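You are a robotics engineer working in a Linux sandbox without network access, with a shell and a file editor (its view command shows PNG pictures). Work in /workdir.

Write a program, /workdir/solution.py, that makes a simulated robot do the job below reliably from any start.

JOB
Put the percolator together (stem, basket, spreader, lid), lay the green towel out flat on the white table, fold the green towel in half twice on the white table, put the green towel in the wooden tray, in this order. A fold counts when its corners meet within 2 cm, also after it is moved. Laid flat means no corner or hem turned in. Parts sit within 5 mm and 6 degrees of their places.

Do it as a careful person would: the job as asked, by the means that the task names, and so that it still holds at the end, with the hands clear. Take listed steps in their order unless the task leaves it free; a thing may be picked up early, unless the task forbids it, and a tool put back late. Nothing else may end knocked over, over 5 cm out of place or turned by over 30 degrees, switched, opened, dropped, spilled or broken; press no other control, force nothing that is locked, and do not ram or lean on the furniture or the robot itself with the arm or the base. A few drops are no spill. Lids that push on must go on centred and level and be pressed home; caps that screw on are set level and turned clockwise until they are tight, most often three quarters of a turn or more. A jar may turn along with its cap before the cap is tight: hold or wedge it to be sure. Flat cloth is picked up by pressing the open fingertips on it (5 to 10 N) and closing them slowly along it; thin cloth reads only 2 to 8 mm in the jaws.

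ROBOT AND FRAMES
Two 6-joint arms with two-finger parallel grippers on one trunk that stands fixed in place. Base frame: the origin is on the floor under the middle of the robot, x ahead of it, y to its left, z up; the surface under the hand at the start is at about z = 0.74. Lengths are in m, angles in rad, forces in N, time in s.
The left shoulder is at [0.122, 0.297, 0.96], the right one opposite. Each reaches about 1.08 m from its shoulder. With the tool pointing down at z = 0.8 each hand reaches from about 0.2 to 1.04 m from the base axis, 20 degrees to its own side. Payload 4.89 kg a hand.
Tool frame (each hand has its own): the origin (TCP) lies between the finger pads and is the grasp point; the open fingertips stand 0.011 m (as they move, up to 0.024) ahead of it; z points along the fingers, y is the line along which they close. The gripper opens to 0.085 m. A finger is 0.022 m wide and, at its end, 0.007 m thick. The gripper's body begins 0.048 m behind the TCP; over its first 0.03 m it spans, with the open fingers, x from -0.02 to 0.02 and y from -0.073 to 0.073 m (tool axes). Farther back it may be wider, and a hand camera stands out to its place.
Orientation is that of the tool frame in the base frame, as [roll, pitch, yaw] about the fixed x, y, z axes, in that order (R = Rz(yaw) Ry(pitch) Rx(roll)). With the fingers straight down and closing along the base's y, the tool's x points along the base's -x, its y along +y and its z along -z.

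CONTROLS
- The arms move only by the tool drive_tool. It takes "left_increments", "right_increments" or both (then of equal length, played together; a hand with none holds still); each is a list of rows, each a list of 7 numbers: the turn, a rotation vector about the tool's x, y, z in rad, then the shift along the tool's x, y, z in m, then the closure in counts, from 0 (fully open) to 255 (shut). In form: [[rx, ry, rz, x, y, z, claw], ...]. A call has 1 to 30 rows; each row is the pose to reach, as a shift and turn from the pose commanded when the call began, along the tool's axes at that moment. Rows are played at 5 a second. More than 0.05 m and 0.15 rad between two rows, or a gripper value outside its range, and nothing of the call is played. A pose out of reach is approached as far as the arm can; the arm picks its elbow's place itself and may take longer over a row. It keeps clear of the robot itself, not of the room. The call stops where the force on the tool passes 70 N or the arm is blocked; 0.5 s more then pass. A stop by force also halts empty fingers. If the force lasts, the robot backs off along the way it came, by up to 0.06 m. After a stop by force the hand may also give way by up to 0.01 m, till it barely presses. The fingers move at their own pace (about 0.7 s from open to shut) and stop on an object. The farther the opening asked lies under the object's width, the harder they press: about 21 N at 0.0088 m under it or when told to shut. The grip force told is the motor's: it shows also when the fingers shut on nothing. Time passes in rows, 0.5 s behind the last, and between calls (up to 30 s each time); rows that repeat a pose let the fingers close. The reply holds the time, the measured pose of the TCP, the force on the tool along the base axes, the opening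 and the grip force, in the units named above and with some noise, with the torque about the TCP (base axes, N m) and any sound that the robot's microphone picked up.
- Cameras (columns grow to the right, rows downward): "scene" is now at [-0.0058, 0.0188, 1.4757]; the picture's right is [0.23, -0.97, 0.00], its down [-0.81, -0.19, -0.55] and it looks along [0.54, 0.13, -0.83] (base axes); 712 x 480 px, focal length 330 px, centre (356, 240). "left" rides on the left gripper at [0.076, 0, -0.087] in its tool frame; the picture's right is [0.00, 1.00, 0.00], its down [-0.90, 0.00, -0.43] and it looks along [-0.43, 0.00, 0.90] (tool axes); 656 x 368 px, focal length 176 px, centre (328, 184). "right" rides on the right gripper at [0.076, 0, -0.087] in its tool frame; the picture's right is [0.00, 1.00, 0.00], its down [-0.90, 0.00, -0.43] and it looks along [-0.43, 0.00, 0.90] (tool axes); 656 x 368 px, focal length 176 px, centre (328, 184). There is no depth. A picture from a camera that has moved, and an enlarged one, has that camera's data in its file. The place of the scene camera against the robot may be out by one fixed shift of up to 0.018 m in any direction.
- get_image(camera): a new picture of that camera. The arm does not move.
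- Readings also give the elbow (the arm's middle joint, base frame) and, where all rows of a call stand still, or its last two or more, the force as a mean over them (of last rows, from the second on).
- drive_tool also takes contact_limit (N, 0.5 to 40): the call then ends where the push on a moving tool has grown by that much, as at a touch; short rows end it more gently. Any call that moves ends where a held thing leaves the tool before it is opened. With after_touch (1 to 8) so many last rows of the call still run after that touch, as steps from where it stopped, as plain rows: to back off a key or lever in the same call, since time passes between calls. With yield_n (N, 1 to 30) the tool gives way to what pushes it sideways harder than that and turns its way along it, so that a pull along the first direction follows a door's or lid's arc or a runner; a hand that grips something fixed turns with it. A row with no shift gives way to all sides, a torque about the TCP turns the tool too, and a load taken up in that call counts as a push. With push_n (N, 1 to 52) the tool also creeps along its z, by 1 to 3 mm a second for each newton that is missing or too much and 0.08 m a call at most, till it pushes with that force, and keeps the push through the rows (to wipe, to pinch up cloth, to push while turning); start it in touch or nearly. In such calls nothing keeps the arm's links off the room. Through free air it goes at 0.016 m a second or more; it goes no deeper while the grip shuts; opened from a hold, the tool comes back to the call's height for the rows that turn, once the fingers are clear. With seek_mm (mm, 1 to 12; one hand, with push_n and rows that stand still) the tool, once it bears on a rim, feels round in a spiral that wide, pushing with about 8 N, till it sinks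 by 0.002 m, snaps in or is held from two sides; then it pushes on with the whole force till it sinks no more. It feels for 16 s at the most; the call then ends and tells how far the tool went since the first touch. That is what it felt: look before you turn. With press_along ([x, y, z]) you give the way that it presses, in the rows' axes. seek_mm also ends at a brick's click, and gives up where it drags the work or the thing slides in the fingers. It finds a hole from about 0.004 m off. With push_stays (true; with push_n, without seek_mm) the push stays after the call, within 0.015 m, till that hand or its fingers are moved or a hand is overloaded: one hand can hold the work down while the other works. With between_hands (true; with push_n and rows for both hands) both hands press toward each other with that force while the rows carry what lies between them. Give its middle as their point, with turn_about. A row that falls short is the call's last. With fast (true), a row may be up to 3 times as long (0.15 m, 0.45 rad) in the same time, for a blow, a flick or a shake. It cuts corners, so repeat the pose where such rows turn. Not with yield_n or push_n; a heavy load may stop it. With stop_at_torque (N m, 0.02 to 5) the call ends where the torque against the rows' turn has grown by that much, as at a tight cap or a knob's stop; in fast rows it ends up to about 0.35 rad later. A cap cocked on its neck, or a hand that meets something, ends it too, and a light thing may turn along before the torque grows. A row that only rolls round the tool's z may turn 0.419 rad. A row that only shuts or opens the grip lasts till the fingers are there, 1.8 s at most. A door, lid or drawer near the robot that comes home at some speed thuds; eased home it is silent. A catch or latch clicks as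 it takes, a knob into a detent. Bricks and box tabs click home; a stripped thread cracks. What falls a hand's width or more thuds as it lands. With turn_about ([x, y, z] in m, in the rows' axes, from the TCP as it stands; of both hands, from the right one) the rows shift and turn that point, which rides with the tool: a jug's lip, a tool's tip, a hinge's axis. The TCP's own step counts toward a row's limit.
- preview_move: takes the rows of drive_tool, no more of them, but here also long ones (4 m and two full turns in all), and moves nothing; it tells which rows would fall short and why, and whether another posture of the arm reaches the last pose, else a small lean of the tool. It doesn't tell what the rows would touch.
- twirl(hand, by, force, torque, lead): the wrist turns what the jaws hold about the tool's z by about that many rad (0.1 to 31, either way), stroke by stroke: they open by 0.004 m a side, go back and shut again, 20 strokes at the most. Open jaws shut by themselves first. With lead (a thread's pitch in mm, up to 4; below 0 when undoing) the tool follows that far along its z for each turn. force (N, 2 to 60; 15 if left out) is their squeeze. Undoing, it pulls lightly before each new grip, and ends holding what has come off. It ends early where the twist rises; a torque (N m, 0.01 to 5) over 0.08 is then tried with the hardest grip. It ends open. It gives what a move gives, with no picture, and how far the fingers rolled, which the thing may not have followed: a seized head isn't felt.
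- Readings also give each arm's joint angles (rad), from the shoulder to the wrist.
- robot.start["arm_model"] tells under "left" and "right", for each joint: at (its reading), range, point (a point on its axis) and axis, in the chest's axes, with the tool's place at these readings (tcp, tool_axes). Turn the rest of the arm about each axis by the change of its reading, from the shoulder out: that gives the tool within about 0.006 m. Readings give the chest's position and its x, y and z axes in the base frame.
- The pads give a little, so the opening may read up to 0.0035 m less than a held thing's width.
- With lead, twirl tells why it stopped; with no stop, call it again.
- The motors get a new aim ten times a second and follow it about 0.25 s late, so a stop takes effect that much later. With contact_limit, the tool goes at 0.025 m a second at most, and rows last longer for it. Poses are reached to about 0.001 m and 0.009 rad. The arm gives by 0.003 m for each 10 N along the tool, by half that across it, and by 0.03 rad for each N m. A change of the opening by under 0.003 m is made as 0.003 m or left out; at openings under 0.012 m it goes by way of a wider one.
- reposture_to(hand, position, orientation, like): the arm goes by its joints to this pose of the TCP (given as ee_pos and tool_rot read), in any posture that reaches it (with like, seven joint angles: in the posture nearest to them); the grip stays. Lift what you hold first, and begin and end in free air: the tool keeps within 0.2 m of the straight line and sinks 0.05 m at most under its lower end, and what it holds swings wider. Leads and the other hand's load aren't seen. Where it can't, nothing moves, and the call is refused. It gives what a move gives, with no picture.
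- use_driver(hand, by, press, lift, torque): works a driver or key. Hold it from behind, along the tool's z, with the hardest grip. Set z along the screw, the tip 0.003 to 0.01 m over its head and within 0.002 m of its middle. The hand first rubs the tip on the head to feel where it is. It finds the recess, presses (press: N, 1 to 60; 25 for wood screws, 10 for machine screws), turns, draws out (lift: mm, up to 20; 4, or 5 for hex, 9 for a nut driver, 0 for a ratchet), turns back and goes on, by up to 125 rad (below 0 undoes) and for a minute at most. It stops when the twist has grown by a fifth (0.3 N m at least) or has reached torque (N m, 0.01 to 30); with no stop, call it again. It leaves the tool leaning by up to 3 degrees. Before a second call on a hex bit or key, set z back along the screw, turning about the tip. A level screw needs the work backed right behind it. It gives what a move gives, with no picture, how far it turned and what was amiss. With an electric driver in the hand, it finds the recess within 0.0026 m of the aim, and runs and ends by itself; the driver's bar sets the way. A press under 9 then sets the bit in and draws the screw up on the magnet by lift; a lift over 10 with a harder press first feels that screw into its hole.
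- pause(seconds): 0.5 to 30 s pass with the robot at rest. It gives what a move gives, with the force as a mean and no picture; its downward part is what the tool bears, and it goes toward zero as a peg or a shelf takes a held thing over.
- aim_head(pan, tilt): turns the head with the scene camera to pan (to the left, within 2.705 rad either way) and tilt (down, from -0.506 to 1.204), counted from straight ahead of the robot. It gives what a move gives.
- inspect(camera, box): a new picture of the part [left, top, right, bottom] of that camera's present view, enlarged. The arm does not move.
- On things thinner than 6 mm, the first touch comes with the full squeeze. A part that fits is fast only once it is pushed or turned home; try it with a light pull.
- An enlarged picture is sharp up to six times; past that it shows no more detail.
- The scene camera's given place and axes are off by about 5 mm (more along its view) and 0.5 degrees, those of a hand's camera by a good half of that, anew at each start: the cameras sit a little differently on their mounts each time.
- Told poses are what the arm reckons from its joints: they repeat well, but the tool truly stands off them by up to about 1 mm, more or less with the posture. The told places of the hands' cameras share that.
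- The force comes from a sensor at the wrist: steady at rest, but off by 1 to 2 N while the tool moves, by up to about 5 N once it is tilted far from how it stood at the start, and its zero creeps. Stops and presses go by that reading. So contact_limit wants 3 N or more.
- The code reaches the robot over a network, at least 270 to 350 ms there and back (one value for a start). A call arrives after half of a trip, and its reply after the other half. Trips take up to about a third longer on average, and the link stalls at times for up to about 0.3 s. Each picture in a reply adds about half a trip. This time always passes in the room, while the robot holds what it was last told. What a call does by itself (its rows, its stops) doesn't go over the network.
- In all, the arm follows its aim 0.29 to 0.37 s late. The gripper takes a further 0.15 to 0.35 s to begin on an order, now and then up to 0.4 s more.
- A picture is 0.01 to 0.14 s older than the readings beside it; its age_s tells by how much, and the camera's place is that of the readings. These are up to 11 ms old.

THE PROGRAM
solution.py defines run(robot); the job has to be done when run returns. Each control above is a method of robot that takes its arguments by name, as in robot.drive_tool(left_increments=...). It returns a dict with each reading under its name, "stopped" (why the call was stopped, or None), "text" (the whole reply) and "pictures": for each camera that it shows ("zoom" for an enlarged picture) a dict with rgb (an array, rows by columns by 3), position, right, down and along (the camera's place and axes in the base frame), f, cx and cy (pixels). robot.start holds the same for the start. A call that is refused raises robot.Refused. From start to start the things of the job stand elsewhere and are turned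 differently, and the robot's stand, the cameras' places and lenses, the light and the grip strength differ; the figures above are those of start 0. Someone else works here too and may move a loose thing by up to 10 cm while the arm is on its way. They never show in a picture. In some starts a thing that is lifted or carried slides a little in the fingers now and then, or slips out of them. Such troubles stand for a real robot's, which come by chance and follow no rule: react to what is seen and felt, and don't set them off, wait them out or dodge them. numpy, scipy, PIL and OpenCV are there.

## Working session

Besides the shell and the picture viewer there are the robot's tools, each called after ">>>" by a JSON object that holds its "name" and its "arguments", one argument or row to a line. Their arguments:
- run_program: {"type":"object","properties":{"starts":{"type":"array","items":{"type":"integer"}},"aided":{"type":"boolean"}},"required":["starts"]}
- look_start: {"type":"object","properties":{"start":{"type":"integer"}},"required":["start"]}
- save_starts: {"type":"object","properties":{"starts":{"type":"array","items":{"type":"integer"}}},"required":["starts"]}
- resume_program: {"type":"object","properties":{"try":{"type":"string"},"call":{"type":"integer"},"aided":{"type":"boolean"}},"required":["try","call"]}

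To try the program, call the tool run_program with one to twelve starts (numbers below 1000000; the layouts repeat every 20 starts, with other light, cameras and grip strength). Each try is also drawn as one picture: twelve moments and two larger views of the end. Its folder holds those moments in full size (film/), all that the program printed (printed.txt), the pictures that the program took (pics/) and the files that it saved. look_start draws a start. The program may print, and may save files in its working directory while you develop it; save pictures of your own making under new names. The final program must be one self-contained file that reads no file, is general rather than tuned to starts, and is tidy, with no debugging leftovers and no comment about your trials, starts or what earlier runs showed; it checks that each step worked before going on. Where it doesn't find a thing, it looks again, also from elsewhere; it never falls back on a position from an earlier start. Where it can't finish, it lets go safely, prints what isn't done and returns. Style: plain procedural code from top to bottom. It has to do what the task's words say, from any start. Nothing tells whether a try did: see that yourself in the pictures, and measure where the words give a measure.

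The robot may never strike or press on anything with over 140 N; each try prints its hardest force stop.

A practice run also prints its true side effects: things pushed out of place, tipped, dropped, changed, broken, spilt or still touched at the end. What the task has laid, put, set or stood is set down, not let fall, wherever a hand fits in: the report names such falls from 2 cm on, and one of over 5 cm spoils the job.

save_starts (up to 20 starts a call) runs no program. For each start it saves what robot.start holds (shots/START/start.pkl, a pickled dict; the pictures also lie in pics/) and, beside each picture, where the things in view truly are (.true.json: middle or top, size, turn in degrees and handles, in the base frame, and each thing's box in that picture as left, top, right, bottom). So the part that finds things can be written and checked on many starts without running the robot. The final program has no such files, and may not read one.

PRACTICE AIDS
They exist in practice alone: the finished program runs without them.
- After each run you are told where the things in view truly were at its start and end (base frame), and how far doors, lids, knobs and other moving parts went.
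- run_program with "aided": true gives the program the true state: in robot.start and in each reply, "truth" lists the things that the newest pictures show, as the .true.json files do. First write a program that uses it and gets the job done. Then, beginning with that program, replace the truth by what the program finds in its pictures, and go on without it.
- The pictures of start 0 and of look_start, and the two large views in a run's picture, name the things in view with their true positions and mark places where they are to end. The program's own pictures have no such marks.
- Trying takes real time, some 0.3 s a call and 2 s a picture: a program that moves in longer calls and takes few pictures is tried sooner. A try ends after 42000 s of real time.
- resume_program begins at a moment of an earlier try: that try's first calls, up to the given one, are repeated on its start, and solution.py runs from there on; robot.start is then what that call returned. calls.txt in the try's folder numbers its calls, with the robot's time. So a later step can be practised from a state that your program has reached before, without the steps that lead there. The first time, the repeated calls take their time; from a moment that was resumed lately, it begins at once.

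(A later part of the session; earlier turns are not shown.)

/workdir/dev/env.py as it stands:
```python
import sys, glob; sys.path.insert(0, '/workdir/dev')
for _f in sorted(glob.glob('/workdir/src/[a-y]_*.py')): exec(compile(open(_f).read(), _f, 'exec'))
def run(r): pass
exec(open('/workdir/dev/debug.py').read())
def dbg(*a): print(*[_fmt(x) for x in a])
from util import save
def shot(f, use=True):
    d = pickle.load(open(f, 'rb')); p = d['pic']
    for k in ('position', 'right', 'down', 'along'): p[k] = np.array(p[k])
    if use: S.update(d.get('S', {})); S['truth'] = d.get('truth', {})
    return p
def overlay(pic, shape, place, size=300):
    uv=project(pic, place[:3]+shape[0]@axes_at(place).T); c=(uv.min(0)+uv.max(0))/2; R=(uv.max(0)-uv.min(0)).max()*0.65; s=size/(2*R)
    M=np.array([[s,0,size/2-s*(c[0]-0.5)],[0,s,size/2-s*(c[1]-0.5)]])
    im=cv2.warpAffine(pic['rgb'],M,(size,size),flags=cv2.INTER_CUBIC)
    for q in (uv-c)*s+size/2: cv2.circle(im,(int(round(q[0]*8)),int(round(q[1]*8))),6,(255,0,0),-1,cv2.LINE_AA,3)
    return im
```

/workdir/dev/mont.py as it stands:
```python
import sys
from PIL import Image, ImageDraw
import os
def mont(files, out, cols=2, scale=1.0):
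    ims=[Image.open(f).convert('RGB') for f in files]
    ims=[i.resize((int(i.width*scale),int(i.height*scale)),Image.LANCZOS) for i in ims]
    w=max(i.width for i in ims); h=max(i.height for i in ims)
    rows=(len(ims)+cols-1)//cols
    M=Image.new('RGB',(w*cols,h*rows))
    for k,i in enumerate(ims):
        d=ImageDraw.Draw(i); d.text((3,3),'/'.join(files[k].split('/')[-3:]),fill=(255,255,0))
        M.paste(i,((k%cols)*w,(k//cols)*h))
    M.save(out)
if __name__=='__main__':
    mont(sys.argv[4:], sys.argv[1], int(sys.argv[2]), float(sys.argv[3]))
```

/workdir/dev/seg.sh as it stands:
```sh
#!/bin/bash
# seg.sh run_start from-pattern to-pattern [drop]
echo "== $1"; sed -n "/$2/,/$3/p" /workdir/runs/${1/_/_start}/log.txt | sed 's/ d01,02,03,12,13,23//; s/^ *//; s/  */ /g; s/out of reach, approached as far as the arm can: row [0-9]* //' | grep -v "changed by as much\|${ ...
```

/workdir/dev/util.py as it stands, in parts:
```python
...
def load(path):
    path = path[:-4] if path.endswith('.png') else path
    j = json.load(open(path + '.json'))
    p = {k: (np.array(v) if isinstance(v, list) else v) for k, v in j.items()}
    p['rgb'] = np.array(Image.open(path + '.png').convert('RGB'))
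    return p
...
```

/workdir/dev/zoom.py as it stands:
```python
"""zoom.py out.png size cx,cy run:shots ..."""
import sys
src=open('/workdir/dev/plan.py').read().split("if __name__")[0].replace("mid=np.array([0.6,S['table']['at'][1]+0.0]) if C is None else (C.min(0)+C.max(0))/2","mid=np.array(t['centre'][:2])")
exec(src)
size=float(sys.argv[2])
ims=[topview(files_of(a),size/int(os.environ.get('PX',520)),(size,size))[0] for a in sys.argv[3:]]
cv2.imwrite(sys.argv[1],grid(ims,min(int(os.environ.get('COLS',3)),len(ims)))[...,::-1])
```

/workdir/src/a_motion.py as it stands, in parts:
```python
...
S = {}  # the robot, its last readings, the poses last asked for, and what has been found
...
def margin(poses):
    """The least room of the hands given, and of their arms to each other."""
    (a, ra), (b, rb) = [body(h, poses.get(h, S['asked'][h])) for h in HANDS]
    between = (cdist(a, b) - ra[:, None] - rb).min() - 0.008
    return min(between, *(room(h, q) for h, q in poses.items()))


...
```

View /workdir/tmp/a.png

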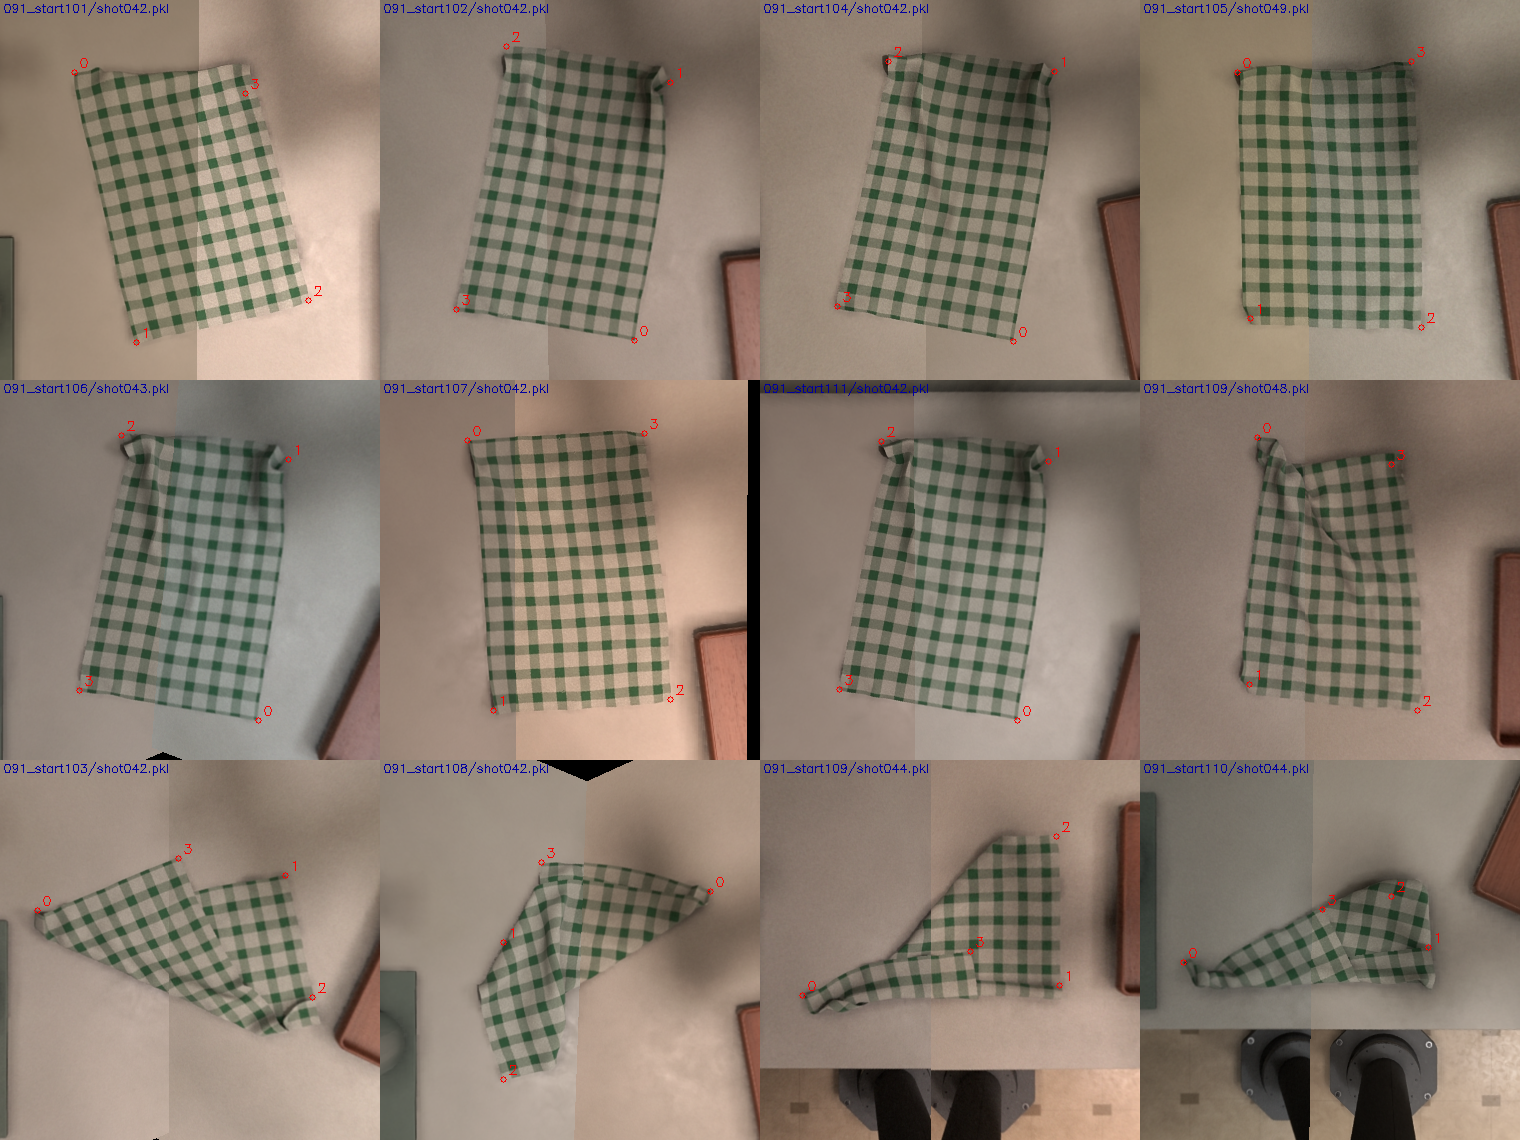

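```bash
cd /workdir; dev/seg.sh 091_103 'corners #41' 'LOOK 1' 'truth'; dev/seg.sh 091_110 'LOOK 0' 'LOOK 1' 'truth\|peek\|lay '; dev/seg.sh 091_108 'corners #41' 'LOOK 1' 'truth'; COLS=4 PX=380 python3 dev/zoom.py tmp/b.png 0.62 091_103:41 091_108:41 091_109:41 091_110:41 091_101:41 091_102:41 091_105:48 091_107:41;  python3 dev/mont.py tmp/c.png 4 0.534 runs/091_start108/peek0[789]* runs/091_start108/peek10*; python3 -c "
import cv2,numpy as np
a,b=cv2.imread('/workdir/tmp/b.png'),cv2.imread('/workdir/tmp/c.png'); b=cv2.resize(b,(a.shape[1],b.shape[0]*a.shape[1]//b.shape[1])); cv2.imwrite('/workdir/tmp/a.png',np.vstack([a,b]))"
```

```text
== 091_103
153 356 corners #41 0.94 k9 c3:2 0.93 k9 c1:1 0.50 k9 c1:3
158 367 pinched (right [ 0.7734 0.1679 0.7666 -1.32 ] 0.0000 17)
159 368 pinched (right [ 0.7734 0.168 0.7758 -1.32 ] 0.0000 17)
166 403 pinched (right [ 0.7749 0.1689 0.7665 -1.32 ] 0.0000 0)
167 404 stopped: stopped in row 1 (right hand): the held thing left the tool; the commanded pose is now the measured one 0.007 0.004
167 404 pinched (right [ 0.7737 0.1687 0.7715 -1.32 ] 0.0000 0)
175 416 LOOK 1 #43 spread 0.529
== 091_110
119 232 LOOK 0 #39 spread 0.280
125 254 pinched (right [ 0.7343 0.1048 0.7667 -0.2884] 0.0071 3)
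126 256 pinched (right [ 0.7334 0.1045 0.7758 -0.2884] 0.0027 22)
133 277 corners #40 0.50 k9 c0:1
138 294 pinched (left [ 0.7003 0.1762 0.7667 -0.1838] 0.0065 4)
139 296 pinched (left [ 0.699 0.1772 0.7747 -0.1838] 0.0061 3)
142 302 taut 0.416 (1.200 -2.500 -0.400) (-1.500 2.000 -0.200) 0.0068 0.0027
153 326 corners #41 0.94 k9 c3:2 0.67 k9 c1:54 0.63 k9 c1:59 0.50 k9 c3:1
158 343 pinched (right [ 0.7406 -0.001 0.7664 -1.4905] 0.0027 11)
159 344 pinched (right [ 0.739 -0.0012 0.7745 -1.4905] 0.0027 11)
162 351 taut 0.386 (-0.500 -1.800 -0.200) (0.400 2.300 0.000) 0.0027 0.0027
176 374 LOOK 1 #45 spread 0.297
== 091_108
154 339 corners #41 0.95 k9 c1:1 0.73 k9 c3:3 0.50 k9 c1:3
159 358 pinched (left [ 0.7714 0.2207 0.7647 -0.3016] 0.0062 4)
160 360 pinched (left [ 0.7706 0.2207 0.7733 -0.3016] 0.0031 32)
161 363 stopped: short right hand (row 8: joint 6 at its end (1 is at the shoulder); short by 0.012 m and 0.122 r 0.143 0.418
162 363 peek07 slack [[528,251,815],[838,161,741],[968,408,741],[782,217,826]] open 0.440 top 0.855 (331 472 256 279 116 279)
163 365 taut 0.245 (-3.200 1.000 0.500) (2.300 0.200 -0.200) 0.0031 0.0023
164 365 peek08 taut [[523,242,822],[833,168,741],[967,408,741],[783,224,830]] open 0.430 top 0.860 (328 480 260 274 116 275)
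164 365 lay 1.894 end [0.925 0.14 ] way 0.000 margin 0.048
166 372 peek09 hanging [[380,10,1168],[404,279,1052],[390,301,861],[374,260,1156]] open 0.130 top 1.195 (293 423 250 192 109 298)
169 381 peek10 laid [[928,9,741],[837,327,741],[620,329,744],[931,269,741]] open 0.420 top 0.775 (330 444 260 217 110 316)
175 389 LOOK 1 #43 spread 0.430
```

View /workdir/tmp/a.png

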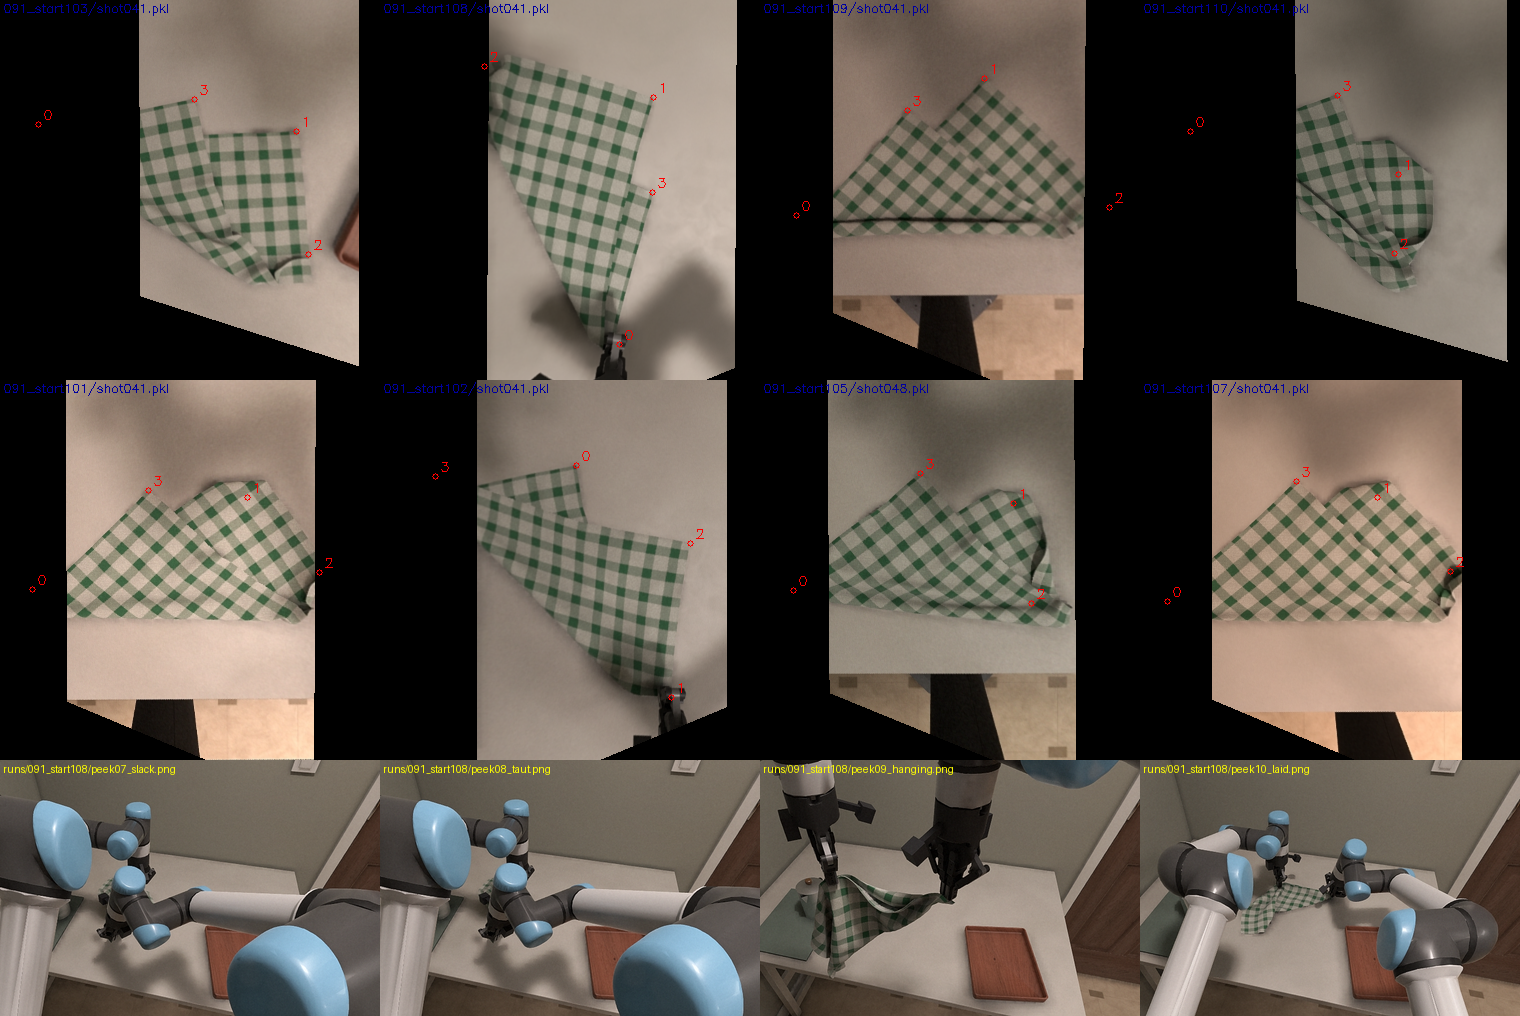

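```bash
cd /workdir; sed -n '154,170p' runs/091_start103/calls.txt | cut -c1-200; W=130 dev/seg.sh 091_103 'LOOK 1' 'LOOK 5' 'peek\|truth\|pinched'; W=130 dev/seg.sh 091_110 'LOOK 1' 'LOOK 5' 'peek\|truth\|pinched'
```

```text
154 359.2 s drive_tool
155 361.0 s drive_tool
156 363.1 s drive_tool
157 365.6 s drive_tool
158 367.3 s drive_tool
159 368.5 s drive_tool
160 370.5 s drive_tool
161 371.9 s drive_tool
162 373.8 s drive_tool
163 375.7 s drive_tool
164 377.7 s drive_tool
165 396.6 s drive_tool
166 402.6 s drive_tool
167 404.0 s drive_tool
168 406.2 s drive_tool
169 407.4 s drive_tool
170 409.8 s drive_tool
== 091_103
175 416 LOOK 1 #43 spread 0.529
182 441 lay 0.879 end [ 0.9 -0.1] way -0.785 margin 0.027
190 465 corners #44 0.56 k9 c1:23 0.55 k9 c1:47 0.50 k9 c1:27
192 475 stopped: short right hand (row 3: the arm would meet the other arm; short by 0.004 m and 0.0 rad) 0.149 0.004
198 484 LOOK 2 #46 spread 0.444
205 506 lay 0.653 end [ 0.9 -0.08] way -0.785 margin 0.012
213 531 corners #47 0.92 k9 c1:1 0.50 k9 c1:3
222 558 taut 0.465 (1.500 -0.700 0.400) (-1.100 0.700 0.400) 0.0029 0.0024
223 558 lay 0.453 end [0.925 0.18 ] way 0.000 margin 0.040
232 578 corners #48 0.90 k9 c3:7 0.50 k9 c3:26
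241 601 taut 0.530 (-0.700 -2.000 -0.300) (0.800 2.100 0.700) 0.0029 0.0029
242 601 lay 0.226 end [0.675 0.26 ] way 2.618 margin 0.026
252 625 LOOK 3 #50 spread 0.531
259 649 lay 0.884 end [ 0.9 -0.1] way -0.785 margin 0.036
267 673 corners #51 0.63 k9 c3:84 0.50 k9 c3:73
270 680 stopped: short left hand (row 3: the arm would meet the other arm; short by 0.01 m and 0.0 rad) 0.010 0.006
274 680 LOOK 4 #55 spread 0.154
281 704 lay 0.946 end [ 0.9 -0.1] way -0.785 margin 0.026
289 730 corners #56 0.76 k9 c0:103 0.50 k9 c0:103
292 737 stopped: short left hand (row 3: the arm would meet the other arm; short by 0.011 m and 0.0 rad) 0.011 0.005
294 737 LOOK 5 #58 spread 0.125
== 091_110
176 374 LOOK 1 #45 spread 0.297
183 394 lay 0.261 end [ 0.925 -0.14 ] way -0.785 margin 0.030
191 418 corners #46 0.85 k9 c3:1 0.50 k9 c3:2
200 444 taut 0.469 (0.900 -1.000 -0.800) (-1.000 0.800 -0.100) 0.0031 0.0024
201 444 lay 0.311 end [0.65 0.28] way 1.833 margin 0.026
208 463 stopped: short right hand (row 1: the arm would meet the other arm; short by 0.007 m and 0.0 rad) 0.047 0.007
209 464 stopped: short right hand (row 1: the arm would meet the other arm; short by 0.032 m and 0.0 rad) 0.063 0.007
210 466 stopped: short right hand (row 1: the arm would meet the other arm; short by 0.044 m and 0.105 rad) 0.444 1.017
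211 466 corners #47 0.50 k9 c1:65
212 468 stopped: short right hand (row 1: the arm would meet the other arm; short by 0.032 m and 0.0 rad) 0.063 0.000
213 470 stopped: short right hand (row 1: the arm would meet the other arm; short by 0.01 m and 0.122 rad) 0.100 1.159
217 476 stopped: short right hand (row 2: the arm would meet the other arm; short by 0.02 m and 0.0 rad) 0.020 0.000
223 486 LOOK 2 #51 spread 0.493
230 504 lay 0.863 end [ 0.9 -0.12] way -0.785 margin 0.050
237 526 corners #52 0.68 k9 c3:101 0.50 k9 c3:91
242 532 LOOK 3 #54 spread 0.090
249 556 lay 0.863 end [ 0.9 -0.12] way -0.785 margin 0.050
257 579 corners #55 0.67 k9 c0:150 0.50 k9 c0:169
262 586 LOOK 4 #57 spread 0.129
269 605 lay 0.628 end [0.9 0.3] way 0.785 margin 0.026
277 629 corners #58 0.90 k9 c3:3 0.50 k9 c3:3
286 651 taut 0.290 (-1.800 -0.300 -0.900) (0.600 0.900 -0.500) 0.0031 0.0027
287 651 lay 0.134 end [0.45 0.12] way 3.142 margin 0.031
297 675 corners #59 0.50 k9 c2:5
299 681 stopped: short 0.031 0.090
300 682 stopped: short 0.007 0.064
307 696 stopped: stopped in row 4 (left hand): the force on the tool passed its limit at 73 N (the readings are from after the sto
322 722 LOOK 5 #63 spread 0.393
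```

```bash
cd /workdir; W=170 dev/seg.sh 091_110 '287  651' 'LOOK 5' 'zzz'; cat > dev/t.py <<'E'
exec(open('/workdir/dev/env.py').read())
d=pickle.load(open('/workdir/runs/091_start110/shot059.pkl','rb')); S.update(d['S']); S['assembled']=True; S['asked']=d['asked']; print(d['asked'], margin(d['asked']))
E
python3 dev/t.py; cat dev/test_corners.py | head -30; grep -h "corners #" runs/0[789]*/log.txt | wc -l;  COLS=3 PX=450 python3 dev/zoom.py tmp/a.png 0.4 091_101:38+39 091_108:38+39 091_110:59
```

```text
== 091_110
287 651 peek24 taut [[582,31,884],[741,259,801],[830,153,766],[496,34,914]] open 0.180 top 0.957 (290 300 91 142 351 384)
287 651 lay 0.134 end [0.45 0.12] way 3.142 margin 0.031
289 658 peek25 hanging [[1049,39,1132],[964,265,1023],[1072,283,935],[1010,0,1154]] open 0.150 top 1.209 (264 314 59 140 299 363)
292 668 peek26 laid [[551,32,744],[521,285,741],[666,360,763],[477,-27,741]] open 0.390 top 0.771 (254 348 94 164 315 431)
297 675 corners #59 0.50 k9 c2:5
297 675 truth [[552,30,743],[516,288,741],[665,361,760],[477,-27,741]] open 0.430 top 0.773 (260 350 94 167 317 431)
299 681 stopped: short 0.031 0.090
300 682 stopped: short 0.007 0.064
302 687 pinched (left [0.62 0.3427 0.8003 1.7425] 0.0000 20)
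303 688 pinched (left [0.6192 0.3424 0.8097 1.7459] 0.0000 20)
307 696 stopped: stopped in row 4 (left hand): the force on the tool passed its limit at 73 N (the readings are from after the stop); the commanded pose is now the mea 0.
310 703 pinched (left [0.631 0.3464 0.7973 1.7467] 0.0000 21)
311 704 pinched (left [0.6299 0.3462 0.8043 1.7531] 0.0000 21)
322 722 LOOK 5 #63 spread 0.393
{'left': array([0.61  , 0.196 , 1.1   , 1.5708, 0.    , 0.    ]), 'right': array([ 0.45  , -0.019 ,  0.7723,  0.8057,  0.    ,  0.    ])} 0.11229243976433656
exec(open('/workdir/dev/env.py').read())
def setup(f):
    S.clear(); p=shot(f); T=S['truth']
    if 'table' not in S:
        c=np.array(T['white table']['top'][:2]); S['table']=dict(at=c,turn=0,size=np.array(TABLE_SIZE)); S['board']=dict(at=c+[-0.2,0.4],turn=0,size=np.array(BOARD_SIZE)); S['tray']=dict(at=c+[-0.12,-0.4],turn=0,size=np.array(TRAY_SIZE))
    return p
def draw(f, least=0.55, half=0.25, both=True):
    p=setup(f); t=S['truth'].get('green towel')
    C=np.array(t['own_corners']); mid=np.array(t['centre'][:2])
    t0=time.time()
    cl=dye_map([p],mid); cs=find_corners(cl,least)
    print(f[-24:-4], [('%.2f/%.2f'%(c['score'],c['fit']),int(np.linalg.norm(C[:,:2]-c['at'],axis=1).argmin()),int(1000*np.linalg.norm(C[:,:2]-c['at'],axis=1).min())) for c in cs[:6]])
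    rgb,k,xy=plan_view(p,mid,(1.0,1.0),CELL,0.742)
    ims=[np.ascontiguousarray(rgb*min(2,170/np.median(rgb[k]))), np.ascontiguousarray(np.dstack([255*(1-cl['dye'])]*3)*np.where(cl['known'],1,0.7)[...,None])][:1+both]
    P=lambda q:(int(round((q[1]-xy[0,0,1])/CELL)),int(round((q[0]-xy[0,0,0])/CELL)))
    for im in ims:
        for j,c in enumerate(C): cv2.circle(im,P(c),2,(0,0,255),-1)
        for c in cs:
            for h in c['hems']: cv2.line(im,P(c['at']),P(c['at']+0.04*h),(255,0,0),1)
            cv2.putText(im,'%.2f'%c['score'],P(c['at']),0,0.35,(255,0,255))
    n=int(half/CELL)
    return np.vstack([im[250-n:250+n,250-n:250+n] for im in ims])
if __name__=='__main__':
    save(np.hstack([draw(f) for f in sys.argv[1:]]),'/tmp/a.png')
159
```

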